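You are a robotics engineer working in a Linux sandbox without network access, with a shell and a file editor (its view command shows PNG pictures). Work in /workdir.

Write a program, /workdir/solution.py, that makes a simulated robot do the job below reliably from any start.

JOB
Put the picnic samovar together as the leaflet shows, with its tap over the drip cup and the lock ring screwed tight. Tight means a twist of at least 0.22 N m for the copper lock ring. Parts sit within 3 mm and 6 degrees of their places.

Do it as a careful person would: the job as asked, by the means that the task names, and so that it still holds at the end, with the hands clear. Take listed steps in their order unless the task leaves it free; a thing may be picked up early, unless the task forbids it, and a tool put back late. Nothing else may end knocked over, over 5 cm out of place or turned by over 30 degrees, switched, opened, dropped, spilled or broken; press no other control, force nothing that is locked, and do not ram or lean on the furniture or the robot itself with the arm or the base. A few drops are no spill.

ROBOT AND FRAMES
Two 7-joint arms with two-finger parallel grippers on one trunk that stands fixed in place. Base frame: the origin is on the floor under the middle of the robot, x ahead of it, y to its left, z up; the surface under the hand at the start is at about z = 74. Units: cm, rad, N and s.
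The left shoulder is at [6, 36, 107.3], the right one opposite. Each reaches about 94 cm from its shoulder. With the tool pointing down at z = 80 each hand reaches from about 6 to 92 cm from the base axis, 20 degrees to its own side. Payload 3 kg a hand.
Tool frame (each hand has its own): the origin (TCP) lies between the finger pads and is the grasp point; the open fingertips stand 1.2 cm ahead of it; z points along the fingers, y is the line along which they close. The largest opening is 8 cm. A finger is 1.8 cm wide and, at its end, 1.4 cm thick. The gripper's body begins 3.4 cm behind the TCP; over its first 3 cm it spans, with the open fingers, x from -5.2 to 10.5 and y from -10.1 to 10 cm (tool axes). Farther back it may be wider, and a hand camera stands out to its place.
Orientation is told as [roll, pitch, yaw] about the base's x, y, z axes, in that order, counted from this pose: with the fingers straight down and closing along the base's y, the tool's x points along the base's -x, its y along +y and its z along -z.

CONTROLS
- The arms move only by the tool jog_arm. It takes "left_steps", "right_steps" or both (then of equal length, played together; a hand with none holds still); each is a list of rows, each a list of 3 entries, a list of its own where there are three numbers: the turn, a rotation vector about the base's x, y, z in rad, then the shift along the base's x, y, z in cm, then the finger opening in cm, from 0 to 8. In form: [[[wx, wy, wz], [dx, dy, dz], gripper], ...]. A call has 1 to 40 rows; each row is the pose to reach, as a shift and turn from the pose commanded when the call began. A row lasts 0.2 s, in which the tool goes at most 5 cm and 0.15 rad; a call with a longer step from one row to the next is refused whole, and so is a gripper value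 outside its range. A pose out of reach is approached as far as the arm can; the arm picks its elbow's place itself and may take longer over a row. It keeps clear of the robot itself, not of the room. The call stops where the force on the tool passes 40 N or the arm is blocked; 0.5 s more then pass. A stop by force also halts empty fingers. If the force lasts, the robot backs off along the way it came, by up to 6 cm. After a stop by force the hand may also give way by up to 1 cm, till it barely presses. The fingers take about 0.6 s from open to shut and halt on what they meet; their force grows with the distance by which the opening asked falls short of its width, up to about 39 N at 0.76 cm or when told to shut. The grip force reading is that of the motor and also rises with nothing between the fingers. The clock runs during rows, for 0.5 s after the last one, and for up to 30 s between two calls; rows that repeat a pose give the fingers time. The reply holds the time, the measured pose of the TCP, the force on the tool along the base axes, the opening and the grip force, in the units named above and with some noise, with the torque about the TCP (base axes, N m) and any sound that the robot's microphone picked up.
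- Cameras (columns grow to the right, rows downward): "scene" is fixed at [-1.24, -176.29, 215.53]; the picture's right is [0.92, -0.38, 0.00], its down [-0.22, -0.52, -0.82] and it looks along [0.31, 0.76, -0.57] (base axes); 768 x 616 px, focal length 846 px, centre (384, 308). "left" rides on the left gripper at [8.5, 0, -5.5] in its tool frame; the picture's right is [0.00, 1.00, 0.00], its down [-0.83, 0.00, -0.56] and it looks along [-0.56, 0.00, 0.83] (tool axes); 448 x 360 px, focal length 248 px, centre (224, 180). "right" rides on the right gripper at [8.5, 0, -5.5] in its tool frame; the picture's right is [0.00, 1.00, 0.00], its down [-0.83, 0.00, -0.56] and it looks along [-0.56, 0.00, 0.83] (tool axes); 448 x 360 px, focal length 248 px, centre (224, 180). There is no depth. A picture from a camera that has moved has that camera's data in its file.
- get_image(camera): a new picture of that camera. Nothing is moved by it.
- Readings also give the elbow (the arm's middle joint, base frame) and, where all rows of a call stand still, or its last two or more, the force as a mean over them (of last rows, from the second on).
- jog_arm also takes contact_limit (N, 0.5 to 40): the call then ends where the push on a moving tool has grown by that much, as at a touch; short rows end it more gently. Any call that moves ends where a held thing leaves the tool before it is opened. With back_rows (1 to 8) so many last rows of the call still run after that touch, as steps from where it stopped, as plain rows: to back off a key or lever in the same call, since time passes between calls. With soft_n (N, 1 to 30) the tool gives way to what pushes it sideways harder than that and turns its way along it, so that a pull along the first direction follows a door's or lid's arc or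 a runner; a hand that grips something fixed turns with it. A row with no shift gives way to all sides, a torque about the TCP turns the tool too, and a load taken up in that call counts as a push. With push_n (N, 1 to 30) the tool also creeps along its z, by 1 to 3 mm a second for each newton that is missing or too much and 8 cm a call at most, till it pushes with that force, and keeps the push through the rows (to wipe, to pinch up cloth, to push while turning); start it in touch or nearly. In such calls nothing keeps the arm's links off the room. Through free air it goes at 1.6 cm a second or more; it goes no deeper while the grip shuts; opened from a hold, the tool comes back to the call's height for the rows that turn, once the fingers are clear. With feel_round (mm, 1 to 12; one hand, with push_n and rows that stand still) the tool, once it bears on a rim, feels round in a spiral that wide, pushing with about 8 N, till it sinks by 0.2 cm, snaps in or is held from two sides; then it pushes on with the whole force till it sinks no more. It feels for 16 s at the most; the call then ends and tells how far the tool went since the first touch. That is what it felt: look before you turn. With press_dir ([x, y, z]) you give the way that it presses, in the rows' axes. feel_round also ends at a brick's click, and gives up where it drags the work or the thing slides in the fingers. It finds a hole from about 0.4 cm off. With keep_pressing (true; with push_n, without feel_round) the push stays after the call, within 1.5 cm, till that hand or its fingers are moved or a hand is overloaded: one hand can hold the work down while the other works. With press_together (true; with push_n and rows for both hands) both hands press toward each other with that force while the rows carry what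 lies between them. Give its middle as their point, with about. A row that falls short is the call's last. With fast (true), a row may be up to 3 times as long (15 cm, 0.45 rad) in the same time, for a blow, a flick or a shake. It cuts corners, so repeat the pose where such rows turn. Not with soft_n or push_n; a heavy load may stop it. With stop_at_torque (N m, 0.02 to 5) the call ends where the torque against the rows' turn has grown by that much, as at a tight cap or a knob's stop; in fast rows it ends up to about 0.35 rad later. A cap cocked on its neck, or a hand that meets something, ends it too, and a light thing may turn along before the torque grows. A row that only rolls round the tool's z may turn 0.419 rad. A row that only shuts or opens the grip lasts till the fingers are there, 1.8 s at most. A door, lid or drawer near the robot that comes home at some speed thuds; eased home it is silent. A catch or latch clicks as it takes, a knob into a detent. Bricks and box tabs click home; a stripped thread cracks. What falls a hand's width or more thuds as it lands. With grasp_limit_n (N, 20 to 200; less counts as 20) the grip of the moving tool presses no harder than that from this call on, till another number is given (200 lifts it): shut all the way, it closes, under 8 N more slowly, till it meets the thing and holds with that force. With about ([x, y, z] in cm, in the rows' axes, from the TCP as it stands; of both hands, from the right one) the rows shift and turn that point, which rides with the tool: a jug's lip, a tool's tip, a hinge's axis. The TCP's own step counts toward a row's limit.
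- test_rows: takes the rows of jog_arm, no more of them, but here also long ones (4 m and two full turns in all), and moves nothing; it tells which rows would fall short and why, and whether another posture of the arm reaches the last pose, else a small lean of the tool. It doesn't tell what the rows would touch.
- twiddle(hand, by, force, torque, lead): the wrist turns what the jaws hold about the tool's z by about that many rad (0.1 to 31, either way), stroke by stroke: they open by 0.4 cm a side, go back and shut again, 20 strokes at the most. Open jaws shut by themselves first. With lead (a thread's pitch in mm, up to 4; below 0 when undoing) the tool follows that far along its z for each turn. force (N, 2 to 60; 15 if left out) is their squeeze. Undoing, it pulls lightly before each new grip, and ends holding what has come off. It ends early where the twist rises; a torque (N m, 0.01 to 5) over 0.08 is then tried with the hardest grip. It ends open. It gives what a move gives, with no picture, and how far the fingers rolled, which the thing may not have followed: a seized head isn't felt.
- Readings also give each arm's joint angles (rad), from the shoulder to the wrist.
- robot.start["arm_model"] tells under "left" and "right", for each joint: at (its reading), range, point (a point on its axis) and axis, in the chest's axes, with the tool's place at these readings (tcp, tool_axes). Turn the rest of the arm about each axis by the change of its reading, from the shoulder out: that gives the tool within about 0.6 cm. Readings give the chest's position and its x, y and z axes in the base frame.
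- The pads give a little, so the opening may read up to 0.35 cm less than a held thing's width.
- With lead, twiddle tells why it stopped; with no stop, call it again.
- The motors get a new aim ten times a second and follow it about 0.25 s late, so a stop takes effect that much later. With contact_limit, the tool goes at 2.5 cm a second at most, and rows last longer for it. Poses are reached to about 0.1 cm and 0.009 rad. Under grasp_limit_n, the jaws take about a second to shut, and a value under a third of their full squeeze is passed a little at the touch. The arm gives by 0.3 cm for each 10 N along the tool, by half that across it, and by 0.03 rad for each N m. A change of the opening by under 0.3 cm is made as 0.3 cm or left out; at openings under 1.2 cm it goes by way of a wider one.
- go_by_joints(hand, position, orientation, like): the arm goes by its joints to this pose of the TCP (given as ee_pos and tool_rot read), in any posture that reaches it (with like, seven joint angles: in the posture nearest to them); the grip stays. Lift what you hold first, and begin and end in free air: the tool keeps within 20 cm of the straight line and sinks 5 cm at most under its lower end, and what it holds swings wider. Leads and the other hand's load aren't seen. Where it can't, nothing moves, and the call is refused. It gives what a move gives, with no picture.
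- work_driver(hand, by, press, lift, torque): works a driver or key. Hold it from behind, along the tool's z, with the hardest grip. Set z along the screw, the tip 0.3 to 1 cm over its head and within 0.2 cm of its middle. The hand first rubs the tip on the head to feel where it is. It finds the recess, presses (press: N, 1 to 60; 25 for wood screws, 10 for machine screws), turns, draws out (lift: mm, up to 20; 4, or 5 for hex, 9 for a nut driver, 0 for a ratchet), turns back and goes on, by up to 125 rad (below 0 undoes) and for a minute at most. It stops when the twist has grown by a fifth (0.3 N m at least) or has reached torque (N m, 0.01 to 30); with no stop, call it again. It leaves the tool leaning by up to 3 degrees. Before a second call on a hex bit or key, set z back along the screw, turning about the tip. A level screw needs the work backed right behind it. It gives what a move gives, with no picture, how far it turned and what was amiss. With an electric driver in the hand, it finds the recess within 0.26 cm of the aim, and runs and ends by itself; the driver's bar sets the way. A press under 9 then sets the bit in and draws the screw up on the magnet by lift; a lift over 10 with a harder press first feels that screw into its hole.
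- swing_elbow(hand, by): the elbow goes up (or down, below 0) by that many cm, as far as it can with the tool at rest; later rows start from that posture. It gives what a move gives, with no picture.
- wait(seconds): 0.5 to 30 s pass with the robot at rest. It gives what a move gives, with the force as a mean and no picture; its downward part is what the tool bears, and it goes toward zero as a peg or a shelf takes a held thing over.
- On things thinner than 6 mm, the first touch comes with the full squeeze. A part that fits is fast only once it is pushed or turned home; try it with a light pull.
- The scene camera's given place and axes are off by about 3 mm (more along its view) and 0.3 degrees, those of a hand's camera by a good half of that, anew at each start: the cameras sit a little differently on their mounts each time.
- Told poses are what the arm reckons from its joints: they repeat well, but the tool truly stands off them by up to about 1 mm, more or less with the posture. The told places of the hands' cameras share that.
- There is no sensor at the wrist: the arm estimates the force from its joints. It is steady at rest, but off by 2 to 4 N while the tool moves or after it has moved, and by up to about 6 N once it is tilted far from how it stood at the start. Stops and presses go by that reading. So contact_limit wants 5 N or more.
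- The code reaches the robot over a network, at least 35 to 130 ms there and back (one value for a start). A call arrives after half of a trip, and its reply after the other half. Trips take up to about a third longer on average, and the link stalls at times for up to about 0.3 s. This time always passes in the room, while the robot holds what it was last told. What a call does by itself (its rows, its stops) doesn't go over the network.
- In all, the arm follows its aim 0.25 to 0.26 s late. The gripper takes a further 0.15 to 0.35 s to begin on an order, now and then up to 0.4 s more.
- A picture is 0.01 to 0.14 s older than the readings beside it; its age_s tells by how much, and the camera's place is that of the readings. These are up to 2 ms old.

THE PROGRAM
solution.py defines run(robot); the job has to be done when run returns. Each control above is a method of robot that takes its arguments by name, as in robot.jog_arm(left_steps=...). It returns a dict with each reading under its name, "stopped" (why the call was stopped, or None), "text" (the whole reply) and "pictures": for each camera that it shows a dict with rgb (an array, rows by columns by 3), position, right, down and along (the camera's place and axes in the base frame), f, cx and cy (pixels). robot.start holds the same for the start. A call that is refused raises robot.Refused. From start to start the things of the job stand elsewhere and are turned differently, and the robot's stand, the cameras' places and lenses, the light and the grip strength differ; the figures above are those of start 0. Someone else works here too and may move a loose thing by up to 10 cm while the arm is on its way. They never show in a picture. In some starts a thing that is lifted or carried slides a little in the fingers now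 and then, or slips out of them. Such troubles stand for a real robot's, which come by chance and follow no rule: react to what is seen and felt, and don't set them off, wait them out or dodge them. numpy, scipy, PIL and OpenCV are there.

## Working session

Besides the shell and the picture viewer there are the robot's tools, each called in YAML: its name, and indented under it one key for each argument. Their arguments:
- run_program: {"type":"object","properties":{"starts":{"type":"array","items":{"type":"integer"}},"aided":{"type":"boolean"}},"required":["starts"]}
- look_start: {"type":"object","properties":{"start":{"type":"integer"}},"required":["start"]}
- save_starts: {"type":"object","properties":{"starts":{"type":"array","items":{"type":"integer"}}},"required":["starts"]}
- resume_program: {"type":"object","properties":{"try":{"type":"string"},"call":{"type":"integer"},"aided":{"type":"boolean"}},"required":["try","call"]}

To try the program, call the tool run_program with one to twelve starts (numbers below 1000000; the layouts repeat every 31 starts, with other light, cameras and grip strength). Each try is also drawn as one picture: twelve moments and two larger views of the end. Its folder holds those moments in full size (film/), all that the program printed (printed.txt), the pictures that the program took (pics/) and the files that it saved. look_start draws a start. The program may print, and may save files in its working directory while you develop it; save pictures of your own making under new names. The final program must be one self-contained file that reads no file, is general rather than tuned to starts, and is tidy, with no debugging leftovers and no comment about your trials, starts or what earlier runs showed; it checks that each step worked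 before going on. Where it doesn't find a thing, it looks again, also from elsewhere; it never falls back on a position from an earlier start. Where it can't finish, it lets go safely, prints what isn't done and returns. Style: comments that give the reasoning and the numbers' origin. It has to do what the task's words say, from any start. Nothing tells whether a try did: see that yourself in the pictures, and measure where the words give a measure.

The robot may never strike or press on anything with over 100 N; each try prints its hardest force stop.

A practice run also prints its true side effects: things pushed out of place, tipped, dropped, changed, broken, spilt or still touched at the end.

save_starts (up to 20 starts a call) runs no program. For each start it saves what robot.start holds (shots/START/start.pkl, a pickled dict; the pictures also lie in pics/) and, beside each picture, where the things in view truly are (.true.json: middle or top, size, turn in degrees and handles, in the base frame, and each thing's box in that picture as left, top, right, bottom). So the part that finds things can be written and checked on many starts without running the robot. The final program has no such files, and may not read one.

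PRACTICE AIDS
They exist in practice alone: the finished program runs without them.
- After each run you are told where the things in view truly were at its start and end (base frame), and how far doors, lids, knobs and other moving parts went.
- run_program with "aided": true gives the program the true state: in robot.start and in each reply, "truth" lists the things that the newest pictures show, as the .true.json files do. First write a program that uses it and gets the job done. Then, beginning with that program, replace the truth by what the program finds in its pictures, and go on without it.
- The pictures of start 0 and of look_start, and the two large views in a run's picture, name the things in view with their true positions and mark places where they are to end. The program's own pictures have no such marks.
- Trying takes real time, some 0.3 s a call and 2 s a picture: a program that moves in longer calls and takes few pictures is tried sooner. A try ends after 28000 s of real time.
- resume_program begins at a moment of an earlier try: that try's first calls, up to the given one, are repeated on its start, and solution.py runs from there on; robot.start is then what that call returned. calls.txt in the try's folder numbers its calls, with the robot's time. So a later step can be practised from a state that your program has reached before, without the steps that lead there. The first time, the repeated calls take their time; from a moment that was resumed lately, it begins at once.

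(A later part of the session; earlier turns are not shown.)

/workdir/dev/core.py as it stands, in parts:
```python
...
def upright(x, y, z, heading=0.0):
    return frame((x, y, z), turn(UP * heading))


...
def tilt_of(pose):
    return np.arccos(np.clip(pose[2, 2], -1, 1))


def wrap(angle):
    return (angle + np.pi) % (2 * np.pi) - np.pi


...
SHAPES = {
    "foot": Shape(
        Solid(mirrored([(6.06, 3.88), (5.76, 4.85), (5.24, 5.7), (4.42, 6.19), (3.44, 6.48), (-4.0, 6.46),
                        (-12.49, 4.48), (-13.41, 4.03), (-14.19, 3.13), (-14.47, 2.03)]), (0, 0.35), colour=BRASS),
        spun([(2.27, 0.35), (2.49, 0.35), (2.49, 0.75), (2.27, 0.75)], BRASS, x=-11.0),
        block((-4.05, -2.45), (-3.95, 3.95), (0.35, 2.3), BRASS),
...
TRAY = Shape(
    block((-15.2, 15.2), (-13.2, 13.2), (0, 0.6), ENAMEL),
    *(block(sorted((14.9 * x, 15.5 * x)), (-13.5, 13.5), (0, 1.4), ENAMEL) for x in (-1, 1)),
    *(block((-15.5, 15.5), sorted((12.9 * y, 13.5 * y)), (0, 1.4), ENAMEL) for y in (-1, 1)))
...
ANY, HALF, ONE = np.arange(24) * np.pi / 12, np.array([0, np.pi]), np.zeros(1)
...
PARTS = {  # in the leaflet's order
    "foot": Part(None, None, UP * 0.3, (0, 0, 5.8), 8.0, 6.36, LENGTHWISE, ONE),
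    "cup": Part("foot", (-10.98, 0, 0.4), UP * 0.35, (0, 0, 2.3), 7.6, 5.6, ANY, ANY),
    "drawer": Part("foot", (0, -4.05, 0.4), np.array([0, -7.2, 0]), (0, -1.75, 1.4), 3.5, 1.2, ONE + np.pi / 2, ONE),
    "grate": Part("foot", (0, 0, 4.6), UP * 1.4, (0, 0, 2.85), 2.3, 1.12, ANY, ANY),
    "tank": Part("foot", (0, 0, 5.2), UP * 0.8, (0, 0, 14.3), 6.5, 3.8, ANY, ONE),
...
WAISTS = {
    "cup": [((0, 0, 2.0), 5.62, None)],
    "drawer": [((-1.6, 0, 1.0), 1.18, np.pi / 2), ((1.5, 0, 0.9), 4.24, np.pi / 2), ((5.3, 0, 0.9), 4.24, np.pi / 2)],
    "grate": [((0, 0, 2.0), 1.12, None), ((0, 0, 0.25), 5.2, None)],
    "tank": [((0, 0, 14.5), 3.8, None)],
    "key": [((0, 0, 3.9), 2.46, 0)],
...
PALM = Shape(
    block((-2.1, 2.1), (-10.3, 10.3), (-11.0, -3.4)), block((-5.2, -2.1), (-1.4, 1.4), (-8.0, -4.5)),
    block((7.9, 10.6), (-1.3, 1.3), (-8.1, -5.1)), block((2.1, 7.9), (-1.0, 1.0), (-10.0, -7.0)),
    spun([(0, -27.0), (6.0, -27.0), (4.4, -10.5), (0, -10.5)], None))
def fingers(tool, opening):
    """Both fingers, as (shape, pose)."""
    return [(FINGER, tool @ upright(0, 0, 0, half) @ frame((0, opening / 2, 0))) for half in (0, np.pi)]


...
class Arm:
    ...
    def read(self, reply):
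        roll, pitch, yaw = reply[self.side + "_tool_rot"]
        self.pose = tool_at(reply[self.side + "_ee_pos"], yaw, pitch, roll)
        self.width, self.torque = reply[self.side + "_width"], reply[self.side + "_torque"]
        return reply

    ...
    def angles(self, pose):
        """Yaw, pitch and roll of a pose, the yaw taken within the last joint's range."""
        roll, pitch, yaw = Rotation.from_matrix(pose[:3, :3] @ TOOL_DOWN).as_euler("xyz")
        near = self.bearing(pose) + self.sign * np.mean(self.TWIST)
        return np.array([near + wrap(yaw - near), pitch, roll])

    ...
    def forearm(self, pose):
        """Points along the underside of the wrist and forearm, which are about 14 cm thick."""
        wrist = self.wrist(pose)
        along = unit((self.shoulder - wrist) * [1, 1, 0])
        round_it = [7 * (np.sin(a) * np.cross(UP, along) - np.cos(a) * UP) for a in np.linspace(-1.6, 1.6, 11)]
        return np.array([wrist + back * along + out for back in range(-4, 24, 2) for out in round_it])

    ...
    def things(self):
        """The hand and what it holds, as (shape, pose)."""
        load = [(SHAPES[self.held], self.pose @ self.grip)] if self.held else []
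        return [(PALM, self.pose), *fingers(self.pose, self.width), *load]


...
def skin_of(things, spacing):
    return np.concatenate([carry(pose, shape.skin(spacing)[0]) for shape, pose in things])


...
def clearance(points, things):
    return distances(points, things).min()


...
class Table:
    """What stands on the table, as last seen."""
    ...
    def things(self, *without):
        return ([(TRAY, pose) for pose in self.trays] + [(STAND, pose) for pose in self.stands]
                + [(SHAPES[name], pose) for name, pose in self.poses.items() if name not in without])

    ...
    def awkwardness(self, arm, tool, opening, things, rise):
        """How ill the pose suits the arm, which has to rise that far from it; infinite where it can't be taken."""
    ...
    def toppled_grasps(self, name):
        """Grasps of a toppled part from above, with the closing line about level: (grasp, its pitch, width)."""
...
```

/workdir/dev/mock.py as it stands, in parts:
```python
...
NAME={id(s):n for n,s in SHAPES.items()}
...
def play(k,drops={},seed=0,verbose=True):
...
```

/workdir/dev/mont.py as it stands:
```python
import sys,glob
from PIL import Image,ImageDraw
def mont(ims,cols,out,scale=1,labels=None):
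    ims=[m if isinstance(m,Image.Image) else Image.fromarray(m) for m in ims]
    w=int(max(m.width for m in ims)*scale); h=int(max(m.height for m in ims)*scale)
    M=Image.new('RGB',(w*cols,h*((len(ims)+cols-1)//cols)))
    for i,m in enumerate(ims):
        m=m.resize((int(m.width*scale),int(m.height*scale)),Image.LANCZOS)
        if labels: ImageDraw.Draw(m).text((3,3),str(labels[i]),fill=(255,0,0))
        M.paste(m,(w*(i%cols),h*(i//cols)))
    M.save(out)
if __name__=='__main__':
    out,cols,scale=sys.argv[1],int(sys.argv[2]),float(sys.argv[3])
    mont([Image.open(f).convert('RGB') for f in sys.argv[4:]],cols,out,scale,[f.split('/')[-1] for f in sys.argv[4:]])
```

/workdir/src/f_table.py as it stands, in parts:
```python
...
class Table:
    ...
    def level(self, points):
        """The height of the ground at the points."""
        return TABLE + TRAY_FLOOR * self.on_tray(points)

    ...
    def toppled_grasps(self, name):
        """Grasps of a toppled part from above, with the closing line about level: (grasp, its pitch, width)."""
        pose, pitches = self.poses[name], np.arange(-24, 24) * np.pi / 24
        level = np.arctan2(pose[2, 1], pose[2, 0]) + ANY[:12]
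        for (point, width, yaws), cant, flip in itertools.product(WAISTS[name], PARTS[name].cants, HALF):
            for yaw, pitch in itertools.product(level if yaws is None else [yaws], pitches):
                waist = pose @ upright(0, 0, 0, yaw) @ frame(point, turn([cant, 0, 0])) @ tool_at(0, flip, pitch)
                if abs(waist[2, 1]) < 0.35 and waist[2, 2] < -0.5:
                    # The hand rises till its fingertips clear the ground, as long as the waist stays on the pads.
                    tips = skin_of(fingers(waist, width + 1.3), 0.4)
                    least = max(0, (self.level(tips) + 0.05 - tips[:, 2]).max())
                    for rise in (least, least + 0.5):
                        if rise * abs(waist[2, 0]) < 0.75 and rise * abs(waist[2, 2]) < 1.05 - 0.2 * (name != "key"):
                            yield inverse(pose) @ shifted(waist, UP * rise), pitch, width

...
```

```bash
cd /workdir; cat src/d_sight.py
```

```text
# ---------------------------------------------------------------- sight

CHANCE = 0.25  # the support that a wrong outline finds in clutter
TABLE_X, TABLE_Y = (48, 98), (-66, 66)  # as far as the hands can fetch a thing from


class View:
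    """A picture of a hand's camera, made ready for matching outlines in it."""
    CONTRAST = 8.0  # grey levels a pixel at which an edge counts half; grain stays under 3

    def __init__(self, picture, tool, opening, mount=np.zeros(3)):
        axes = Rotation.from_matrix(np.c_[picture["right"], picture["down"], picture["along"]]).as_matrix()
        self.pose = frame(picture["position"] + tool[:3, :3] @ mount, axes)
        self.eye, self.tool, self.f = self.pose[:3, 3], tool, picture["f"]
        self.centre = np.array([picture["cx"], picture["cy"]]) - 0.5  # pixel indices name a pixel's middle
        self.fingers, self.opening = fingers(tool, opening), opening
        self.rgb = cv2.GaussianBlur(np.asarray(picture["rgb"], np.float32), (0, 0), 0.7)
        self.size = np.array(self.rgb.shape[1::-1])
        self.gx, self.gy = (cv2.Sobel(self.rgb, cv2.CV_32F, *order) / 8 for order in ((1, 0), (0, 1)))
        self.fields = {}

    def project(self, points):
        """Pixels of the points, and whether they lie in the picture."""
        local = (points - self.eye) @ self.pose[:3, :3]
        pixels = local[..., :2] / np.maximum(local[..., 2:], 1e-3) * self.f + self.centre
        return pixels, (local[..., 2] > 3) & (pixels > 3).all(-1) & (pixels < self.size - 4).all(-1)

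    def across(self, points, ways):
        """For edge points: their normals in the picture, how far they move along these for a cm
        along each base axis, and how little their edge is foreshortened."""
        local, ways = (points - self.eye) @ self.pose[:3, :3], ways @ self.pose[:3, :3]
        ray = local[:, :2] / local[:, 2:]
        along = ways[:, :2] - ray * ways[:, 2:]
        normals = unit(along)[:, ::-1] * [1, -1]
        slopes = self.f * np.c_[normals, -(normals * ray).sum(1)] / local[:, 2:]
        return normals, slopes @ self.pose[:3, :3].T, np.minimum(np.linalg.norm(along, axis=1), 1)

    def sample(self, image, pixels):
        index = np.clip(np.rint(pixels), 0, self.size - 1).astype(int)
        return image[index[..., 1], index[..., 0]]

    def field(self, blur):
        """The picture's edges as complex numbers of twice their normal's angle, spread by blur pixels.

        An outline that lies on its edges scores 1 in it, and clutter cancels out."""
        if 0 not in self.fields:
            gx, gy = self.gx, self.gy
            twice = (gx * gx - gy * gy).sum(2) + 2j * (gx * gy).sum(2)
            strength, angle = np.abs(twice), np.angle(twice) / 2
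            u, v = np.meshgrid(*(np.arange(n, dtype=np.float32) for n in self.size))
            beside = [cv2.remap(strength, u + side * np.cos(angle), v + side * np.sin(angle), cv2.INTER_LINEAR)
                      for side in (-1, 1)]
            self.fields[0] = (strength >= np.maximum(*beside)) * twice / (strength + self.CONTRAST ** 2)
        if blur not in self.fields:
            wide = 2.5 * blur * gaussian_filter(self.fields[0], blur)  # 2.5 = sqrt(2 pi) restores a line's height
            self.fields[blur] = wide / np.maximum(np.abs(wide), 1)
        return self.fields[blur]

    def nearest_edges(self, pixels, normals, reach):
        """How many pixels along each normal the likeliest edge lies, and how clear it is (0 to 1)."""
        steps = np.arange(-reach - 0.5, reach + 0.75, 0.5)
        line = np.float32(pixels[:, None] + steps[:, None] * normals[:, None])
        gx, gy = (cv2.remap(g, line[..., 0], line[..., 1], cv2.INTER_CUBIC) for g in (self.gx, self.gy))
        nx, ny = normals[:, None, :1], normals[:, None, 1:]
        over, along = np.linalg.norm(gx * nx + gy * ny, axis=2), np.linalg.norm(gy * nx - gx * ny, axis=2)
        middle = over[:, 1:-1]
        peak = (middle >= over[:, :-2]) & (middle > over[:, 2:]) & (middle > 2 * along[:, 1:-1])
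        merit = peak * np.sqrt(middle) * np.exp(-(steps[1:-1] / reach) ** 2)
        best = merit.argmax(1) + 1
        before, top, after = (over[np.arange(len(best)), best + k] for k in (-1, 0, 1))
        offsets = steps[best] + 0.25 * (before - after) / np.minimum(before - 2 * top + after, -1e-6)
        found = merit.max(1) > 0
        return np.where(found, offsets, 0), found * top ** 2 / (top ** 2 + self.CONTRAST ** 2)

    def unhidden(self, points, others):
        """Which points are in the picture and behind neither a finger nor one of the other things."""
        seen = self.project(points)[1]
        for shape, pose in [*self.fingers, *others]:
            if seen.any():
                back = inverse(pose)
                seen[seen] = ~shape.hides(carry(back, points[seen]), carry(back, self.eye))
        return seen

    def colours(self):
        """For each material, how much each pixel looks like it (0 to 1)."""
        # The fingers are grey, so they show the light's and the camera's colour cast.
        spots = [(0.9, side * (self.opening / 2 + 1.1 + 0.7 * max(0, -0.4 - z)), z)
                 for side in (-1, 1) for z in np.linspace(-1.5, 1, 12)]
        grey = np.median(np.log(self.sample(self.rgb, self.project(carry(self.tool, spots))[0]) + 8), 0)
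        r, g, b = np.moveaxis(np.log(self.rgb + 8) - grey + grey.mean(), 2, 0)
        light = np.maximum(np.maximum(r, g), b) - np.percentile(g, 75)

        def rise(value, low, high):
            return np.clip((value - low) / (high - low), 0, 1)

        dark = rise(light, -1.2, -1.6)
        warm, red = rise(r - b, 0.45, 0.75), rise(r - g, 0.38, 0.55)
        return np.stack([
            np.maximum(warm * (1 - 0.6 * red), 0.5 * dark), warm * red,
            dark * rise(np.abs(r - b), 0.6, 0.3), np.maximum(rise(b - g, 0.15, 0.4), 0.3 * dark),
            rise(r - b, 0.3, 0.5) * rise(r - g, 0.1, 0.25), rise(b - r, -0.1, 0.03) * (1 - dark)])


Sighting = collections.namedtuple("Sighting", "pose support share length")
SCATTER = np.random.default_rng(0).normal(size=(2500, 6)) * np.linspace(0, 1.6, 2500)[:, None] ** 0.5


def weight(seen):
    """How many more edge points speak for a sighting than would by chance."""
    return (seen.support - CHANCE) * seen.length


def doubled(normals):
    return (normals[:, 0] - 1j * normals[:, 1]) ** 2


def outline_in(view, shape, pose, others):
    """The edge points that the view should show, their directions, and the share that is in sight."""
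    points, ways, _ = shape.edges(carry(inverse(pose), view.eye))
    seen = view.unhidden(carry(pose, points), others)
    return points[seen], ways[seen], seen.mean()


def fit(views, shape, expected, spread, others=(), about=None):
    """The pose near the expected one in which the shape's edges lie on the pictures' edges.

    spread: how far it may be off (1 sigma) along and round the axes of the frame `about`, which is
    the base's at the shape's middle if left out. support: the part of the outline that met an edge.
    """
    about = frame(carry(expected, shape.middle)) if about is None else about
    spread, back = np.asarray(spread, float), inverse(about) @ expected

    def moved(change):
        return about @ frame(change[:3], turn(change[3:])) @ back

    def outlines(pose):
        found = [(view, *outline_in(view, shape, pose, others)) for view in views]
        return [entry for entry in found if len(entry[1]) >= 10]

    def settle(change, seen, reaches):
        for reach in reaches:
            pose = moved(change)
            normal, right, met, whole = np.diag(spread ** -2), -change / spread ** 2, 0, 0
            for view, points, ways, _ in seen:
                at = carry(pose, points)
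                normals, slopes, length = view.across(at, ways @ pose[:3, :3].T)
                offsets, clear = view.nearest_edges(view.project(at)[0], normals, reach)
                weights = length * clear / (1 + (offsets / (0.3 * reach)) ** 2)
                jacobian = np.c_[slopes @ about[:3, :3],
                                 np.cross(at - carry(about, change[:3]), slopes) @ about[:3, :3]]
                normal, right = normal + (jacobian.T * weights) @ jacobian, right + jacobian.T @ (weights * offsets)
                # Edges are found to about 0.6 pixels, and the shapes are true to about 0.03 cm.
                near = np.abs(offsets) < 0.6 + 0.03 * np.linalg.norm(slopes, axis=1)
                met, whole = met + (length * near * np.minimum(2 * clear, 1)).sum(), whole + length.sum()
            change = change + np.linalg.solve(normal, right)
        return met / whole, change

    seen = outlines(expected)
    if not seen:
        return Sighting(expected, 0.0, 0.0, 0)
    # Rims show two or three edges side by side, so scattered poses are rated first, to start on the right one.
    changes, rating = SCATTER * spread, -0.004 * (SCATTER ** 2).sum(1)
    turns = turn(changes[:, 3:]).transpose(0, 2, 1)
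    for view, points, ways, _ in seen:
        some = thinned(len(points), 200)
        normals = view.across(carry(expected, points[some]), ways[some] @ expected[:3, :3].T)[0]
        pixels = view.project(carry(about, carry(back, points[some]) @ turns + changes[:, None, :3]))[0]
        rating = rating + (view.sample(view.field(2), pixels) * doubled(normals)).real.mean(1) / len(seen)
    _, change = max((settle(changes[k], seen, (3, 2)) for k in np.argsort(-rating)[:4]), key=lambda pair: pair[0])
    seen = outlines(moved(change)) or seen
    support, change = settle(change, seen, (3, 2, 2, 2))
    return Sighting(moved(change), support, max(entry[3] for entry in seen), sum(len(entry[1]) for entry in seen))


def mount_error(view):
    """How far the camera truly sits from its told place (tool axes), by where it shows the dark pads."""
    ends = np.array([(PAD_EDGES + [0, view.opening / 2, 0]) * [1, side, 1] for side in (-1, 1)]).reshape(-1, 2, 3)
    points = carry(view.tool, np.linspace(ends[:, 0], ends[:, 1], 10).reshape(-1, 3))
    ways = np.tile(unit(ends[:, 1] - ends[:, 0]), (10, 1)) @ view.tool[:3, :3].T
    normals, slopes, _ = view.across(points, ways)
    shifts = 0.2 * SCATTER[:, :3]  # the task gives a good half of 3 mm
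    pixels = view.project(points + shifts[:, None])[0]
    shift = shifts[(view.sample(view.field(1), pixels) * doubled(normals)).real.mean(1).argmax()]
    for reach in (3, 2, 2):
        offsets, clear = view.nearest_edges(view.project(points + shift)[0], normals, reach)
        weights = clear / (1 + (offsets / 0.8) ** 2)
        shift = shift + np.linalg.solve((slopes.T * weights) @ slopes + np.eye(3), slopes.T @ (weights * offsets))
    return -shift @ view.tool[:3, :3]


def tint(view, shape, axes, places, free):
    """How well the colours suit the shape at each of the places; free masks what is known to be other things."""
    points, _, materials = shape.skin()
    some = thinned(len(points), 48)
    pixels, inside = view.project(places[:, None] + points[some] @ axes.T)
    u, v = np.moveaxis(np.clip(np.rint(pixels), 0, view.size - 1).astype(int), -1, 0)
    return np.where(inside & free[v, u], view.colours[materials[some], v, u], 0.2).mean(1)


def painted(view, things):
    """The pixels that the things cover, each solid taken as convex."""
    mask = np.zeros(view.size[::-1], np.uint8)
    for shape, pose in things:
        for solid in shape.solids * (shape is not TRAY):
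            pixels, inside = view.project(carry(pose, solid.skin(0.7)[0]))
            if inside.any():
                cv2.fillConvexPoly(mask, cv2.convexHull(np.int32(np.clip(pixels + 0.5, -2000, 2000))), 1)
    return mask


def free_pixels(view, others):
    """The pixels that neither the fingers nor the other things account for."""
    return cv2.dilate(painted(view, [*view.fingers, *others]), np.ones((5, 5), np.uint8)) == 0


def coloured_pixels(view, shape, pose, free):
    """How many of the pixels that the shape would cover have its colours, less a toll for each."""
    covered = (painted(view, [(shape, pose)]) > 0) & free
    return (view.colours[np.unique(shape.skin()[2])].max(0)[covered] - 0.3).sum()


def rate(view, shape, axes, places, step, free):
    """How much of the shape's outline lies on edges at each of the places, give or take half a step."""
    rating, sides = np.zeros(len(places)), shape.side_of((view.eye - places) @ axes)
    for side in np.unique(sides, axis=0):
        group = (sides == side).all(1)
        points, ways = (column @ axes.T for column in shape.outline_from(tuple(side)))
        normals, slopes, _ = view.across(points + places[group].mean(0), ways)
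        blur = int(np.clip(round(0.6 * step * np.linalg.norm(slopes, axis=1).mean()), 1, 6))
        pixels, inside = view.project(places[group, None] + points)
        match = (view.sample(view.field(blur), pixels) * doubled(normals)).real - 0.1
        rating[group] = (match * (inside & view.sample(free, pixels))).sum(1)
    return rating


def table_grid(step, level):
    grid = np.stack(np.meshgrid(np.arange(*TABLE_X, step), np.arange(*TABLE_Y, step), [0.0]), -1).reshape(-1, 3)
    grid[:, 2] = level(grid)
    return grid


def search(view, shape, rests, level, others):
    """Looks for the shape all over the table; gives the merit (0 to 1) and pose of the likeliest place.

    rests: poses in which it may lie on a plane at z = 0. level: the height of the ground at places.
    Colour picks out places cheaply, the outline rates them, and a fit settles the best of them.
    """
    step, free = max(0.4, 0.07 * shape.radius), free_pixels(view, others)
    grid = table_grid(step, level)
    grid = grid[view.project(grid)[1] & (np.linalg.norm(grid - view.eye, axis=1) < 60)]
    wanted = view.colours[np.unique(shape.skin()[2])].max(0) * free
    near = cv2.dilate(np.uint8(cv2.blur(np.float32(wanted), (3, 3)) > 0.4), np.ones((15, 15), np.uint8))
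    tinted = []
    for rest in rests:
        places = grid + rest[:3, 3] - carry(rest, shape.middle) * [1, 1, 0]
        places = places[view.sample(near, view.project(places + rest[:3, :3] @ shape.middle)[0]) > 0]
        tinted.append((rest[:3, :3], places, tint(view, shape, rest[:3, :3], places, free)))
    least = max([0.25, *np.sort(np.concatenate([colour for _, _, colour in tinted]))[-30000:][:1]])
    rated = []
    for axes, places, colour in tinted:
        places, colour = places[colour >= least], colour[colour >= least]
        rated += zip(rate(view, shape, axes, places, step, free) * np.sqrt(colour), places, itertools.repeat(axes))

    tried = []
    for _, place, axes in sorted(rated, key=lambda entry: -entry[0])[:400]:
        if len(tried) < 6 and not any(apart(shape, frame(place, axes), other) < 3 * step for other in tried):
            tried.append(frame(place, axes))
    if not tried:
        return 0.0, None

    def merit_of(seen):
        colour = tint(view, shape, seen.pose[:3, :3], seen.pose[None, :3, 3], free)[0]
        return seen.support * min(1, 0.55 + colour) * min(1, 0.4 + seen.share)

    best = max((fit([view], shape, pose, resting(shape, pose, step), others) for pose in tried),
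               key=lambda seen: (merit_of(seen) - CHANCE) * seen.length)
    best = righted(view, shape, best, others)
    return merit_of(best), best.pose


def righted(view, shape, seen, others):
    """The sighting, or a better one at another heading.

    A round body fits at any heading; only its tap, spout or handles tell the true one. These are
    thin, so their colour is counted too: a cm2 of it like the 15 edge points round it.
    """
    if shape.round:
        return seen
    place, free = seen.pose[:3, 3], free_pixels(view, others)
    turned = [turn(UP * angle) @ seen.pose[:3, :3] for angle in np.arange(0.2, 6.1, 0.05)]
    likeliest = max(turned, key=lambda axes: rate(view, shape, axes, place[None], 0.4, free)[0])
    rivals = [fit([view], shape, frame(place, axes), resting(shape, seen.pose, 0.4), others)
              for axes in (likeliest, turn(UP * np.pi) @ seen.pose[:3, :3])]
    worth = 15 * (np.linalg.norm(place - view.eye) / view.f) ** 2
    return max([seen, *(rival for rival in rivals if rival.support > 0.75 * seen.support)],
               key=lambda one: weight(one) + worth * coloured_pixels(view, shape, one.pose, free))


def stray_places(views, shape, level, others):
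    """Places, the likeliest first, where the views show the shape's colours and no known thing."""
    grid = table_grid(1.0, level) + UP * 0.35 * shape.radius
    colour, count = np.zeros((2, len(grid)))
    for view in views:
        free = free_pixels(view, others)
        stray = view.colours[np.unique(shape.skin()[2])].max(0) * free
        pixels, inside = view.project(grid)
        seen = inside & view.sample(free, pixels) & (np.linalg.norm(grid - view.eye, axis=1) < 70)
        # Blurred over a third of the shape's radius, which is 6 pixels a cm from a lookout.
        colour = colour + seen * np.sqrt(view.sample(gaussian_filter(stray, 2 * shape.radius), pixels))
        count = count + seen
    rating, places = colour / (count + 0.5), []
    for k in np.argsort(-rating)[:(rating > 0.2).sum()]:
        if all(np.linalg.norm(grid[k] - place) > 1.5 * shape.radius for place in places):
            places.append(grid[k])
    return places


def tumbled(views, shape, place, level, others):
    """A few poses in which the shape may lie near the place, turned in whatever way.

    Random poses each climb toward a better match of colour and edges, and the worse ones drop out round by round.
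    """
    random, frees = np.random.default_rng(0), [free_pixels(view, others) for view in views]
    skin, _, materials = (column[thinned(len(column), 64)] for column in shape.skin())

    def rate_all(axes, middles, blur):
        def placed(points):
            return (points - shape.middle) @ axes.transpose(0, 2, 1) + middles[:, None]

        body = placed(skin)
        rating = -0.3 * len(views) * np.maximum(level(middles) - 0.3 - body[..., 2].min(1), 0)  # sunk in the ground
        for view, free in zip(views, frees):
            pixels, inside = view.project(body)
            u, v = np.moveaxis(np.clip(np.rint(pixels), 0, view.size - 1).astype(int), -1, 0)
            rating += np.where(inside & free[v, u], view.colours[materials, v, u], 0.3).mean(1)
            eyes = ((view.eye - middles)[:, None] @ axes)[:, 0] + shape.middle
            sides, which = np.unique(shape.side_of(eyes), axis=0, return_inverse=True)
            points, ways = np.stack([shape.sketch_from(tuple(side)) for side in sides], 1)[:, which.ravel()]
            pixels, inside = view.project(placed(points))
            du, dv = np.moveaxis(unit(view.project(placed(points + 0.1 * ways))[0] - pixels), -1, 0)
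            match = (view.sample(view.field(blur), pixels) * (dv + 1j * du) ** 2).real
            rating += 1.5 * np.where(inside & view.sample(free, pixels), match, 0.1).mean(1)
        return rating

    count = 600 if shape.round else 3000  # which puts a start within about 0.2 rad of any pose
    axes = Rotation.from_quat(random.normal(size=(count, 4))).as_matrix()
    middles = place + 0.2 * shape.radius * random.normal(size=(count, 3))
    for stride, blur, tries, keep in ((0.15, 6, 12, count // 4), (0.07, 4, 24, count // 12), (0.03, 2, 48, count)):
        rating = rate_all(axes, middles, blur)
        for _ in range(tries):
            steps = stride * random.normal(size=(len(axes), 6)) * random.random((len(axes), 1))
            turned, moved = turn(2 * steps[:, 3:]) @ axes, middles + shape.radius * steps[:, :3]
            new = rate_all(turned, moved, blur)
            up = new > rating
            axes[up], middles[up], rating[up] = turned[up], moved[up], new[up]
        best = np.argsort(-rating)[:keep]
        axes, middles = axes[best], middles[best]
    poses = []
    for pose in (frame(middle - turned @ shape.middle, turned) for turned, middle in zip(axes, middles)):
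        if len(poses) < 8 and all(apart(shape, pose, other) > 0.3 * shape.radius for other in poses):
            poses.append(pose)
    return poses


def resting(shape, pose, slide):
    """The spread of a thing that may have slid that far (cm) on a level ground."""
    return [slide, slide, 0.1, 1e-4, 1e-4, 1e-4 if shape.round and pose[2, 2] ** 2 > 0.99 else slide / shape.radius]


def adrift(shape, slide):
    """The spread of a thing that may be off by that much in every way."""
    return [slide] * 3 + [slide / shape.radius] * 3


def apart(shape, one, two):
    """How far apart two poses put the shape: its middle's way plus its rim's."""
    angle = np.linalg.norm(one[:3, 2] - two[:3, 2] if shape.round else turn_vector(one[:3, :3] @ two[:3, :3].T))
    return np.linalg.norm(carry(one, shape.middle) - carry(two, shape.middle)) + angle * shape.radius


def headings(shape, span=2 * np.pi):
    """Upright poses at headings so close that the shape's rim moves by about a step of the search."""
    count = 1 if shape.round else int(span / max(0.4 / shape.radius, 0.09))
    return [upright(0, 0, 0, span * k / count) for k in range(count)]
```

```bash
cd /workdir; cat dev/mock.py; cat dev/tail.py; cat dev/build.sh; cat dev/lg.sh
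```

```text
"""Kinematic stand-in with true-pose vision: finds coding errors and planning dead ends."""
from data import *
import core, traceback
NAME={id(s):n for n,s in SHAPES.items()}
class World:
    class Refused(Exception): pass
    def __init__(s,k,drops,seed=0):
        st,tr=load(k); s2,tr2=load(k+31); tr={**tr2,**tr}; s.start=st; s.true=tr; s.rng=np.random.default_rng(seed)
        s.tool={h:tool_of(st,h) for h in('left','right')}; s.w={h:8.0 for h in s.tool}; s.hold={}; s.drops=dict(drops); s.n=0; s.went=0; s.wound=False; s.rolled=0; s.pic=st['pictures']['left']
    def reply(s,**k):
        r=dict(stopped=None,text='',**k) if 'text' not in k and 'stopped' not in k else {**dict(stopped=None,text=''),**k}
        for h,T in s.tool.items():
            r[h+'_ee_pos']=T[:3,3]; r[h+'_tool_rot']=Rotation.from_matrix(T[:3,:3]@TOOL_DOWN).as_euler('xyz'); r[h+'_width']=s.w[h]; r[h+'_torque']=[0,0,0.1+0.5*(s.wound and h in s.hold)]
        return r
    def test_rows(s,**k): return dict(text='every row is in reach')
    def get_image(s,camera): return dict(pictures={camera:s.pic})
    def twiddle(s,hand,**k):
        s.true['ring']=at_height(s.true['ring'],s.true['tank'][2,3]+13.3); s.tool[hand]=at_height(s.tool[hand],s.true['ring'][2,3]+1.35); return s.reply(text='rose to the torque')
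    def jog_arm(s,**k):
        s.n+=1; h='left' if 'left_steps' in k else 'right'; T0=s.tool[h]; prev=np.zeros(6)
        for w,d,g in k[h+'_steps']:
            if np.linalg.norm(np.subtract(d,prev[3:]))>5 or np.linalg.norm(turn_vector(turn(w)@turn(prev[:3]).T))>0.15: raise s.Refused('long step')
            step=np.linalg.norm(np.subtract(d,prev[3:])); dr=np.linalg.norm(turn_vector(turn(w)@turn(prev[:3]).T)); prev=np.r_[w,d]
            s.tool[h]=frame(T0[:3,3]+d,turn(w)@T0[:3,:3])
            if 'grasp_limit_n' in k and g==0: s.hold[h]=None; s.w[h]=5.5
            elif h in s.hold and s.hold[h] is None:
                s.rolled+=dr; s.true['ring']=at_height(s.true['ring'],s.true['tank'][2,3]+13.9-0.6*min(s.rolled/18.85,1)); s.wound=s.rolled>18.85
                if g>6: del s.hold[h]; s.w[h]=g
                if s.wound and 'stop_at_torque' in k: return s.reply(stopped='torque')
            elif h in s.hold:
                n,G=s.hold[h]; new=s.tool[h]@G
                if n=='foot':
                    for o in s.job.table.seated:
                        if o!='foot': s.true[o]=new@inverse(s.true['foot'])@s.true[o]
                s.true[n]=new; s.went+=step
                if g>s.w[h]+0.2:
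                    del s.hold[h]; s.w[h]=g; s.settle(n)
                elif n in s.drops and s.went>10:
                    tilt=s.drops.pop(n); del s.hold[h]; s.w[h]=0; s.fall(n,tilt); return s.reply(stopped='the held thing left the tool')
            elif g<s.w[h]-1e-6 and (g==0 or abs(g-5.3)<1e-6):
                if g==0:
                    n,p=s.lastplan; s.hold[h]=(n,inverse(s.tool[h])@s.true[n]); s.w[h]=p.width; s.went=0
                else: s.w[h]=5.6
            elif not (abs(g-5.3)<1e-6): s.w[h]=g
        return s.reply()
    def settle(s,n):
        T=s.job.table; p=s.true[n]
        if n!='foot' and PARTS[n].on in T.seated and np.linalg.norm(T.seat(n)[:3,3]-p[:3,3])<1: s.true[n]=upright(*T.seat(n)[:3,3],heading_of(p)); return
        if tilt_of(p)<0.6: s.true[n]=T.grounded(n,upright(*p[:3,3],heading_of(p)))
        else: s.true[n]=rest(T,n,p)
        print('   set down',n,'tilt',round(tilt_of(p),2),'->',round(tilt_of(s.true[n]),2))
    def fall(s,n,tilt):
        T=s.job.table
        for _ in range(500):
            p=shifted(frame(s.true[n][:3,3],turn(UP*s.rng.uniform(0,7))@turn([tilt,0,0])@turn(UP*s.rng.uniform(0,7))),np.r_[s.rng.normal(size=2)*6,0])
            p=rest(T,n,p); pts=skin_of([(SHAPES[n],p)],0.5)
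            if clearance(pts,[t for t in T.things(n) if t[0] is not TRAY])>0.3 and len(set(T.on_tray(pts,-0.2))|set(T.on_tray(pts,0.8)))==1 and 58<pts[:,0].min() and pts[:,0].max()<90: break
        s.true[n]=p; print('   DROP',n,p[:3,3],'tilt',round(tilt_of(p),2))
def rest(T,n,p):
    "rolls downhill to a stable pose on a plane"
    pts=SHAPES[n].skin(0.4)[0]; c=pts.mean(0); R=p[:3,:3]; rng=np.random.default_rng(1)
    def h(R): return -((pts-c)@R[2]).min()
    for st in np.repeat([0.05,0.02,0.005],300):
        Q=turn(np.r_[rng.normal(size=2)*st,0])@R
        if h(Q)<h(R): R=Q
    q=frame(carry(p,c)-R@c,R)
    if tilt_of(q)<0.05: q=upright(*q[:3,3],heading_of(q))
    return T.grounded(n,q)
def play(k,drops={},seed=0,verbose=True):
    W=World(k,drops,seed)
    class V:
        def __init__(s,*a): pass
    core.View=V; core.mount_error=lambda v:np.zeros(3)
    def name_of(shape): return 'key' if shape is KEY_IN_STAND else NAME.get(id(shape),'foot')
    def fit(views,shape,expected,spread,others=(),about=None):
        if shape is TRAY: return Sighting(expected,0.6,1,500)
        t=W.true[name_of(shape)]
        return Sighting(t,0.7,1,200) if apart(shape,t,expected)<1.5 else Sighting(expected,0.2,1,200)
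    cnt=[0]
    def search(view,shape,rests,level,others):
        if shape is TRAY: cnt[0]+=1; return 0.6,W.true['trayL' if cnt[0]%2 else 'trayR']
        t=W.true[name_of(shape)]; return (0.7,t) if tilt_of(t)<0.1 else (0.1,t)
    core.fit=fit; core.search=search; core.righted=lambda view,shape,seen,others:seen
    core.stray_places=lambda views,shape,level,others:[carry(W.true[name_of(shape)],shape.middle)]*bool(views)
    core.tumbled=lambda views,shape,place,level,others:[W.true[name_of(shape)]]
    g=core.Job.__dict__.get('_grasp',core.Job.grasp); core.Job._grasp=g
    def grasp(self,name,plan,*a):
        W.lastplan=(name,plan)
        if self.table.toppled(name): print('   grasp toppled',name,plan.arm.side,f'cost {plan.cost:.0f} w {plan.width}',plan.arm.angles(self.table.poses[name]@plan.grasp),'->',plan.arm.angles(plan.goal@plan.grasp),f'end tilt {tilt_of(plan.goal):.2f}')
        return g(self,name,plan,*a)
    core.Job.grasp=grasp
    W.job=core.Job(W); t0=time.time()
    try: W.job.run(); res='done'
    except Mishap as e: res=f'NOT DONE {e}'
    except Exception: res=traceback.format_exc()
    print(k,drops,res,W.n,'calls',round(time.time()-t0),'s',flush=True)
if __name__=='__main__':
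    for k in eval(sys.argv[1]): play(k,eval(sys.argv[2]) if len(sys.argv)>2 else {},k)


# ======== development instrumentation (not part of the final program)
import pickle, time, traceback
np.set_printoptions(suppress=True, precision=2, linewidth=220)
_LOG = open("log.txt", "w"); _SHOTS = []; _TRUTH = {}; _T0 = time.time(); _ST = {"t": 0, "n": 0}
_NAMES={'samovar foot':'foot','ash drawer':'drawer','samovar tank':'tank','iron grate':'grate','samovar ring lid':'lid','tap key':'key','brass drip cup':'cup','samovar crown':'crown','blue china cover':'cover','blue china pot':'pot','copper lock ring':'ring'}
_OFF={'foot':(4.18,0),'drawer':(0,-1.87),'tank':(2.87,0),'pot':(0,-0.2)}
def _log(*a): print(f"[{_ST['n']:3d} {_ST['t']:5.0f}]", *a, file=_LOG, flush=True)
def _truth(r):
    for o in r.get("truth") or []:
        if o["name"] in _NAMES:
            n=_NAMES[o["name"]]; _TRUTH[n]=(upright(o['centre'][0],o['centre'][1],o['foot_top_z'][0],np.radians(o['yaw']+90))@frame((*_OFF.get(n,(0,0)),0)),o['tilt'],_ST['n'])
def _p(pose): return f"{pose[:3,3]} h{np.degrees(heading_of(pose)):.1f} t{np.degrees(tilt_of(pose)):.1f}"
class _Robot:
    def __init__(s, r): s._r = r; s.start = r.start; s.Refused = r.Refused
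    def __getattr__(s, k):
        f = getattr(s._r, k)
        def call(**kw):
            r = f(**kw); _ST["n"] += 1; _ST["t"] = r.get("time", _ST["t"]); _truth(r)
            if k == "test_rows": _log("  test", r["text"][:90].replace("\n", " "))
            elif k != "get_image":
                h = kw.get("hand") or ("left" if "left_steps" in kw else "right")
                extra = [l for l in r["text"].split("\n") if l and not l.startswith(("left", "right", "chest", "time", "stopped"))]
                _log(" ", k[:4], h[0], len(kw.get(h + "_steps", [])), {a: b for a, b in kw.items() if "steps" not in a and a != "hand"} or "", r[h + "_ee_pos"], r[h + "_tool_rot"], "F", r[h + "_contact_force"], "w", r[h + "_width"], r[h + "_gripper_force"], (r["stopped"] or "")[:150], str(extra or "")[:400])
            return r
        return call
_look = Arm.look
def _mylook(self):
    got = {}; real = self.robot
    class Tap:
        def get_image(_, **kw): got["r"] = real.get_image(**kw); return got["r"]
    self.robot = Tap(); v = _look(self); self.robot = real
    v.index = len(_SHOTS)
    _SHOTS.append(dict(picture=got["r"]["pictures"][self.side], cam=self.side, tool=self.pose.copy(), width=self.width, mount=np.median(self.mounts or [np.zeros(3)], 0), held=self.held, grip=None if self.grip is None else self.grip.copy(), poses={k: p.copy() for k, p in _JOB[0].table.poses.items()}, trays=list(_JOB[0].table.trays), stands=list(_JOB[0].table.stands), seated=list(_JOB[0].table.seated), truth={n: t for n, t in _TRUTH.items() if t[2] == _ST["n"]}, call=_ST["n"], fits=[]))
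    _log("  look", v.index, self.side); return v
Arm.look = _mylook
_fit = fit; _QUIET = [0]; _WATCH = []
def fit(views, shape, expected, spread, others=(), about=None):
    seen = _fit(views, shape, expected, spread, others, about)
    if _WATCH and seen.share > 0.2: _WATCH.append(f"{next(n for n, s in SHAPES.items() if s is shape)}:{seen.support:.2f}/{seen.share:.1f}")
    if not _QUIET[0]:
        n = next((n for n, s in SHAPES.items() if s is shape), "tray" if shape is TRAY else "key" if shape is KEY_IN_STAND else "stack")
        t = _TRUTH.get(n); e = f"ERR {seen.pose[:3,3]-t[0][:3,3]} h{np.degrees(wrap(heading_of(seen.pose)-heading_of(t[0])))*(not shape.round):.1f} tt{t[1]}" if t and t[2] >= _ST["n"] - 1 else ""
        _log(f"    fit {n}{'*' if about is not None else ''} {[v.index for v in views]} s{spread[0]} sup {seen.support:.2f} sh {seen.share:.2f} n{seen.length} {_p(seen.pose)} d{(seen.pose-expected)[:3,3]}", e)
        _SHOTS[views[-1].index]["fits"].append((n, seen.pose, seen.support))
    return seen
def _quiet(f):
    def g(*a, **k):
        _QUIET[0] += 1
        try: r = f(*a, **k)
        finally: _QUIET[0] -= 1
        if f.__name__ == "search" and r[0] > 0.3: _log("    search", next((n for n, s in SHAPES.items() if s is a[1]), "?"), a[0].index, f"{r[0]:.2f}", _p(r[1]))
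        return r
    return g
search = _quiet(search); righted = _quiet(righted)
def _wrap(cls, name, show=None):
    f = getattr(cls, name)
    def g(self, *a, **k):
        if not show: _log(name.upper(), *[x if isinstance(x, str) else getattr(x, "side", "") for x in a])
        try: r = f(self, *a, **k)
        except Mishap as e: _log("MISHAP in", name, e); raise
        if show: _log(name.upper(), show(a, r))
        return r
    setattr(cls, name, g)
for _n in "survey grasp put let_go put_back hold_tank free_tank tighten shift inspect stand_up review free_hands".split(): _wrap(Job, _n)
_wrap(Job, "check_seat", lambda a, r: f"{a[0]} off {_JOB[0].table.off_seat(a[0])[:3,3]} askew {np.degrees(r):.1f}")
_study = Job.study
def _mystudy(self, name, views):
    _log("STUDY", name); t0 = time.time(); _study(self, name, views); p = self.table.poses.get(name); t = _TRUTH.get(name)
    _log("STUDIED", name, "NOT FOUND" if p is None else _p(p), f"{time.time()-t0:.0f}s", "TRUE", t and (t[0][:3,3], t[1], t[2]))
Job.study = _mystudy
_watch = Job.watch
def _mywatch(self, view, *a):
    _QUIET[0] += 1; _WATCH[:] = [1]
    try: _watch(self, view, *a)
    finally: _QUIET[0] -= 1; _log("    watch", *_WATCH[1:]); _WATCH[:] = []
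Job.watch = _mywatch
_plan = Table.plan
def _myplan(self, name, seat, arms, **k):
    r = _plan(self, name, seat, arms, **k)
    if self is _JOB[0].table: _log(f"PLAN {name} cost {r[0]:.1f} {r[1].side} grasp {r[1].angles(self.poses[name]@r[2])} w{r.width} put {r[1].angles(r.goal@r[2])} goal {_p(r.goal)}" if r[1] else f"PLAN {name} none")
    return r
Table.plan = _myplan
_wrap(Table, "aside", lambda a, r: r[0] + _p(r[1]))
_wrap(Table, "site", lambda a, r: _p(r))
_JOB = [None]; _init = Job.__init__
def _myinit(self, robot): _JOB[0] = self; _init(self, robot)
Job.__init__ = _myinit
_run = run
def run(robot):
    _truth(robot.start)
    try: _run(_Robot(robot))
    except Exception: traceback.print_exc(file=_LOG); print(traceback.format_exc()[-600:])
    _log("END", round(time.time() - _T0), "s real"); pickle.dump(_SHOTS, open("shots.pkl", "wb")); print("calls", _ST["n"], "time", _ST["t"], "pictures", len(_SHOTS))
#!/bin/bash
cd /workdir; cat src/*.py > dev/core.py
if [ "$1" = final ]; then cp dev/core.py solution.py; else cat dev/core.py dev/tail.py > solution.py; fi
python3 -m pyflakes dev/core.py 2>/dev/null; python3 -c "import ast;ast.parse(open('solution.py').read())"
#!/bin/bash
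# lg.sh run start from to [width]
grep -v search runs/$(printf %03d $1)_start$2/log.txt | awk -v a=$3 -v b=$4 '{n=substr($0,2,3)+0; if(n>=a&&n<=b)print}' | sed -e 's/stopped in row \([0-9]*\) ([a-z]* hand): the force on the tool changed by as much as was asked/TOUCH \1/' -e "s/'contact_limit': /cl/" -e 's/  */ /g' | cut -c1-${5:-170}
```

```bash
cd /workdir; cat dev/data.py; cat > dev/t.py <<'E'
from mock import *
import mock
def dbg(k):
    orig=core.Table.toppled_plans
    def tp(self,name,goal,arms):
        pose=self.poses[name]; shape=SHAPES[name]
        gs=list(self.toppled_grasps(name)); print('tilt',tilt_of(pose),'heading of axis',np.arctan2(pose[1,2],pose[0,2]),'y axis z',pose[2,1],'grasps',len(gs), pose[:3,3])
        for grasp,pitch,width in gs:
            tool=pose@grasp
            if abs(pitch)>1.45: continue
            for arm in arms:
                a=self.awkwardness(arm,tool,width+1.3,self.things(),2)
                puts=[self.awkwardness(arm,goal@upright(0,0,0,s)@grasp,width+1.3,self.things(name),5) for s in HALF]
                print(f' pitch {pitch:.2f} lean {np.arccos(-tool[2,2]):.2f} {arm.side} z {tool[2,3]:.2f} pick {a:.1f} puts',np.round(puts,1),arm.angles(tool))
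        raise SystemExit
    core.Table.toppled_plans=tp
    play(k,dict(key=1.57),k)
dbg(int(sys.argv[1]))
E
cd dev; python t.py 1 2>&1 | tail -50
```

```text
import sys; sys.path.append('dev')
import pickle,numpy as np,cv2,json,glob,time
from core import *
from mont import mont
np.set_printoptions(suppress=True,precision=2,linewidth=200)
STARTS=list(range(20))+list(range(31,51))
NAMES={'samovar foot':'foot','ash drawer':'drawer','samovar tank':'tank','iron grate':'grate','samovar ring lid':'lid','tap key':'key','brass drip cup':'cup','samovar crown':'crown','blue china cover':'cover','blue china pot':'pot','copper lock ring':'ring','samovar tank tray':'trayL','china teapot tray':'trayR'}
OFF={'foot':(4.18,0),'drawer':(0,-1.87),'tank':(2.87,0),'pot':(0,-0.2)}
def true_pose(o):
    n=NAMES[o['name']]; T=upright(o['centre'][0],o['centre'][1],o['foot_top_z'][0],np.radians(o['yaw']+90)); return T@frame((*OFF.get(n,(0,0)),0))
def load(k):
    s=pickle.load(open(f'shots/{k}/start.pkl','rb')); tr={}
    for f in glob.glob(f'shots/{k}/pics/*.true.json'):
        d=json.load(open(f))
        for o in (d if isinstance(d,list) else d.get('things',d.get('truth',[]))):
            if o['name'] in NAMES: tr[NAMES[o['name']]]=true_pose(o)
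    return s,tr
def tool_of(s,h): return frame(s[h+'_ee_pos'],Rotation.from_euler('xyz',s[h+'_tool_rot']).as_matrix()@TOOL_DOWN)
def view(s,h,mount=np.zeros(3)):
    v=View(s['pictures'][h],tool_of(s,h),s[h+'_width'],mount); v.raw=s['pictures'][h]['rgb']; return v
def overlay(v,things,k=3,pad=12,size=None,crop=True,others=()):
    uv=[];fl=[]
    for sh,pose in things:
        p,w,pr=sh.edges(carry(inverse(pose),v.eye)); X=carry(pose,p); ok=v.unhidden(X,[t for t in [*things,*others] if t[1] is not pose]); uv.append(v.project(X)[0][ok]); fl.append(pr[ok])
    uv=np.concatenate(uv); fl=np.concatenate(fl)
    lo,hi=np.array([0,0]),v.size
    if crop and len(uv): lo=np.maximum(uv.min(0)-pad,0).astype(int); hi=np.minimum(uv.max(0)+pad,v.size).astype(int)
    if size: k=min(size[0]/(hi-lo)[0],size[1]/(hi-lo)[1])
    im=cv2.resize(v.raw[lo[1]:hi[1],lo[0]:hi[0]],None,fx=k,fy=k,interpolation=cv2.INTER_CUBIC); im=(255*(im/255.)**0.75).astype(np.uint8)
    for q,f in zip((uv-lo+0.5)*k-0.5,fl): cv2.circle(im,(int(round(q[0])),int(round(q[1]))),1 if k>2.5 else 0,(255,0,0) if f else (0,255,0),-1)
    return im[::-1,::-1].copy()
Traceback (most recent call last):
  File "/workdir/dev/t.py", line 18, in <module>
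    dbg(int(sys.argv[1]))
    ~~~^^^^^^^^^^^^^^^^^^
  File "/workdir/dev/t.py", line 17, in dbg
    play(k,dict(key=1.57),k)
    ~~~~^^^^^^^^^^^^^^^^^^^^
  File "/workdir/dev/mock.py", line 70, in play
    W=World(k,drops,seed)
  File "/workdir/dev/mock.py", line 8, in __init__
    st,tr=load(k); s2,tr2=load(k+31); tr={**tr2,**tr}; s.start=st; s.true=tr; s.rng=np.random.default_rng(seed)
          ~~~~^^^
  File "/workdir/dev/data.py", line 12, in load
    s=pickle.load(open(f'shots/{k}/start.pkl','rb')); tr={}
                  ~~~~^^^^^^^^^^^^^^^^^^^^^^^^^^^^^
FileNotFoundError: [Errno 2] No such file or directory: 'shots/1/start.pkl'
```

```bash
cd /workdir; python dev/t.py 1 2>&1 | tail -50
```

```text
   set down foot tilt 0.0 -> 0.0
   DROP key [72.32 10.33 75.65] tilt 1.73
the key slipped out of the fingers; trying again
tilt 1.7294477367366747 heading of axis -2.623129539808855 y axis z -0.08757930671967225 grasps 2 [72.32 10.33 75.65]
```

```bash
cd /workdir; python - <<'E'
import re
p='src/f_table.py'; s=open(p).read()
old=s[s.index("        level = np.arctan2(pose[2, 1], pose[2, 0]) + ANY[:12]"):s.index("                waist = pose @ upright(0, 0, 0, yaw)")]
new='''        level = np.arctan2(pose[2, 1], pose[2, 0]) + ANY
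        for (point, width, face), cant, flip in itertools.product(WAISTS[name], PARTS[name].cants, HALF):
            # Flat faces turn to the pads by themselves, so the closing line may be a little off them to be level.
            yaws = level[:12] if face is None else [level[np.abs(wrap(level - face)).argmin()]]
            for yaw, pitch in itertools.product(yaws, pitches):
'''
s=s.replace(old,new); open(p,'w').write(s)
E
sh dev/build.sh; python dev/t.py 1 2>&1 | tail -70
```

```text
   set down foot tilt 0.0 -> 0.0
   DROP key [72.32 10.33 75.65] tilt 1.73
the key slipped out of the fingers; trying again
tilt 1.7294477367366747 heading of axis -2.623129539808855 y axis z -0.08757930671967225 grasps 32 [72.32 10.33 75.65]
 pitch 1.05 lean 0.68 left z 76.22 pick inf puts [inf 4.3] [ 0.32 -0.68  0.04]
 pitch 1.05 lean 0.68 right z 76.22 pick inf puts [inf 1.8] [ 0.32 -0.68  0.04]
 pitch 1.18 lean 0.55 left z 76.22 pick inf puts [inf 4.6] [ 0.32 -0.55  0.03]
 pitch 1.18 lean 0.55 right z 76.22 pick inf puts [inf 1.7] [ 0.32 -0.55  0.03]
 pitch 1.31 lean 0.42 left z 76.18 pick inf puts [inf inf] [ 0.33 -0.42  0.03]
 pitch 1.31 lean 0.42 right z 76.18 pick inf puts [inf 1.4] [ 0.33 -0.42  0.03]
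 pitch 1.44 lean 0.29 left z 76.13 pick inf puts [inf inf] [ 0.33 -0.29  0.03]
 pitch 1.44 lean 0.29 right z 76.13 pick inf puts [inf 0.9] [ 0.33 -0.29  0.03]
 pitch -1.44 lean 0.29 left z 76.13 pick inf puts [inf 2.8] [-2.81  0.29 -0.03]
 pitch -1.44 lean 0.29 right z 76.13 pick inf puts [inf 3.9] [ 3.47  0.29 -0.03]
 pitch -1.31 lean 0.42 left z 76.18 pick inf puts [inf 0.8] [-2.81  0.42 -0.03]
 pitch -1.31 lean 0.42 right z 76.18 pick inf puts [inf 1.6] [ 3.47  0.42 -0.03]
 pitch -1.18 lean 0.55 left z 76.22 pick inf puts [inf 0.2] [-2.82  0.55 -0.03]
 pitch -1.18 lean 0.55 right z 76.22 pick inf puts [inf 0.9] [ 3.46  0.55 -0.03]
 pitch -1.05 lean 0.68 left z 76.22 pick inf puts [inf 0.2] [-2.82  0.68 -0.04]
 pitch -1.05 lean 0.68 right z 76.22 pick inf puts [inf 0.7] [ 3.46  0.68 -0.04]
 pitch 1.18 lean 0.55 left z 76.24 pick inf puts [inf 2.7] [ 0.71 -0.55 -0.03]
 pitch 1.18 lean 0.55 right z 76.24 pick inf puts [inf 3.2] [ 0.71 -0.55 -0.03]
 pitch -1.18 lean 0.55 left z 76.24 pick inf puts [inf 0.4] [-2.43  0.55  0.03]
 pitch -1.18 lean 0.55 right z 76.24 pick inf puts [inf 0.3] [3.86 0.55 0.03]
```

```bash
cd /workdir; cat > dev/t.py <<'E'
from mock import *
import mock
def dbg(k):
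    def tp(self,name,goal,arms):
        pose=self.poses[name]; shape=SHAPES[name]
        gs=list(self.toppled_grasps(name)); print('tilt',tilt_of(pose),'heading of axis',np.arctan2(pose[1,2],pose[0,2]),'y axis z',pose[2,1],'grasps',len(gs), pose[:3,3])
        for grasp,pitch,width in gs[:12]:
            tool=pose@grasp
            if abs(pitch)>1.45: continue
            tips=skin_of(fingers(tool,width+1.3),0.4); body=np.r_[skin_of([(PALM,tool)],0.8),arms[0].forearm(tool)]
            nm=lambda s:NAME.get(id(s),'tray' if s is TRAY else 'stand')
            print(f'{pitch:.2f}',[(nm(t[0]),round(clearance(tips,[t]),2),round(clearance(body,[t]),2)) for t in self.things() if min(clearance(tips,[t]),clearance(body,[t]))<2])
        raise SystemExit
    core.Table.toppled_plans=tp
    play(k,dict(key=1.57),k)
dbg(int(sys.argv[1]))
E
python dev/t.py 1 2>&1 | tail -70
```

```text
   set down foot tilt 0.0 -> 0.0
   DROP key [72.32 10.33 75.65] tilt 1.73
the key slipped out of the fingers; trying again
tilt 1.7294477367366747 heading of axis -2.623129539808855 y axis z -0.08757930671967225 grasps 32 [72.32 10.33 75.65]
1.05 [('tray', np.float64(-0.33), np.float64(-0.28)), ('stand', np.float64(1.85), np.float64(1.6)), ('foot', np.float64(1.03), np.float64(-0.2)), ('cup', np.float64(2.9), np.float64(1.63)), ('grate', np.float64(3.0), np.float64(0.38)), ('tank', np.float64(3.0), np.float64(-0.81)), ('key', np.float64(0.57), np.float64(2.73))]
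1.18 [('tray', np.float64(-0.3), np.float64(0.03)), ('stand', np.float64(2.01), np.float64(1.93)), ('foot', np.float64(1.0), np.float64(-0.15)), ('cup', np.float64(3.0), np.float64(1.97)), ('grate', np.float64(3.0), np.float64(0.29)), ('tank', np.float64(3.0), np.float64(-1.05)), ('key', np.float64(0.57), np.float64(3.0))]
1.31 [('tray', np.float64(-0.3), np.float64(1.14)), ('foot', np.float64(0.99), np.float64(-0.12)), ('grate', np.float64(3.0), np.float64(0.17)), ('tank', np.float64(3.0), np.float64(-1.02)), ('key', np.float64(0.56), np.float64(3.0))]
1.44 [('tray', np.float64(-0.28), np.float64(2.58)), ('foot', np.float64(0.97), np.float64(-0.17)), ('grate', np.float64(3.0), np.float64(0.12)), ('tank', np.float64(3.0), np.float64(-1.09)), ('key', np.float64(0.57), np.float64(3.0))]
```

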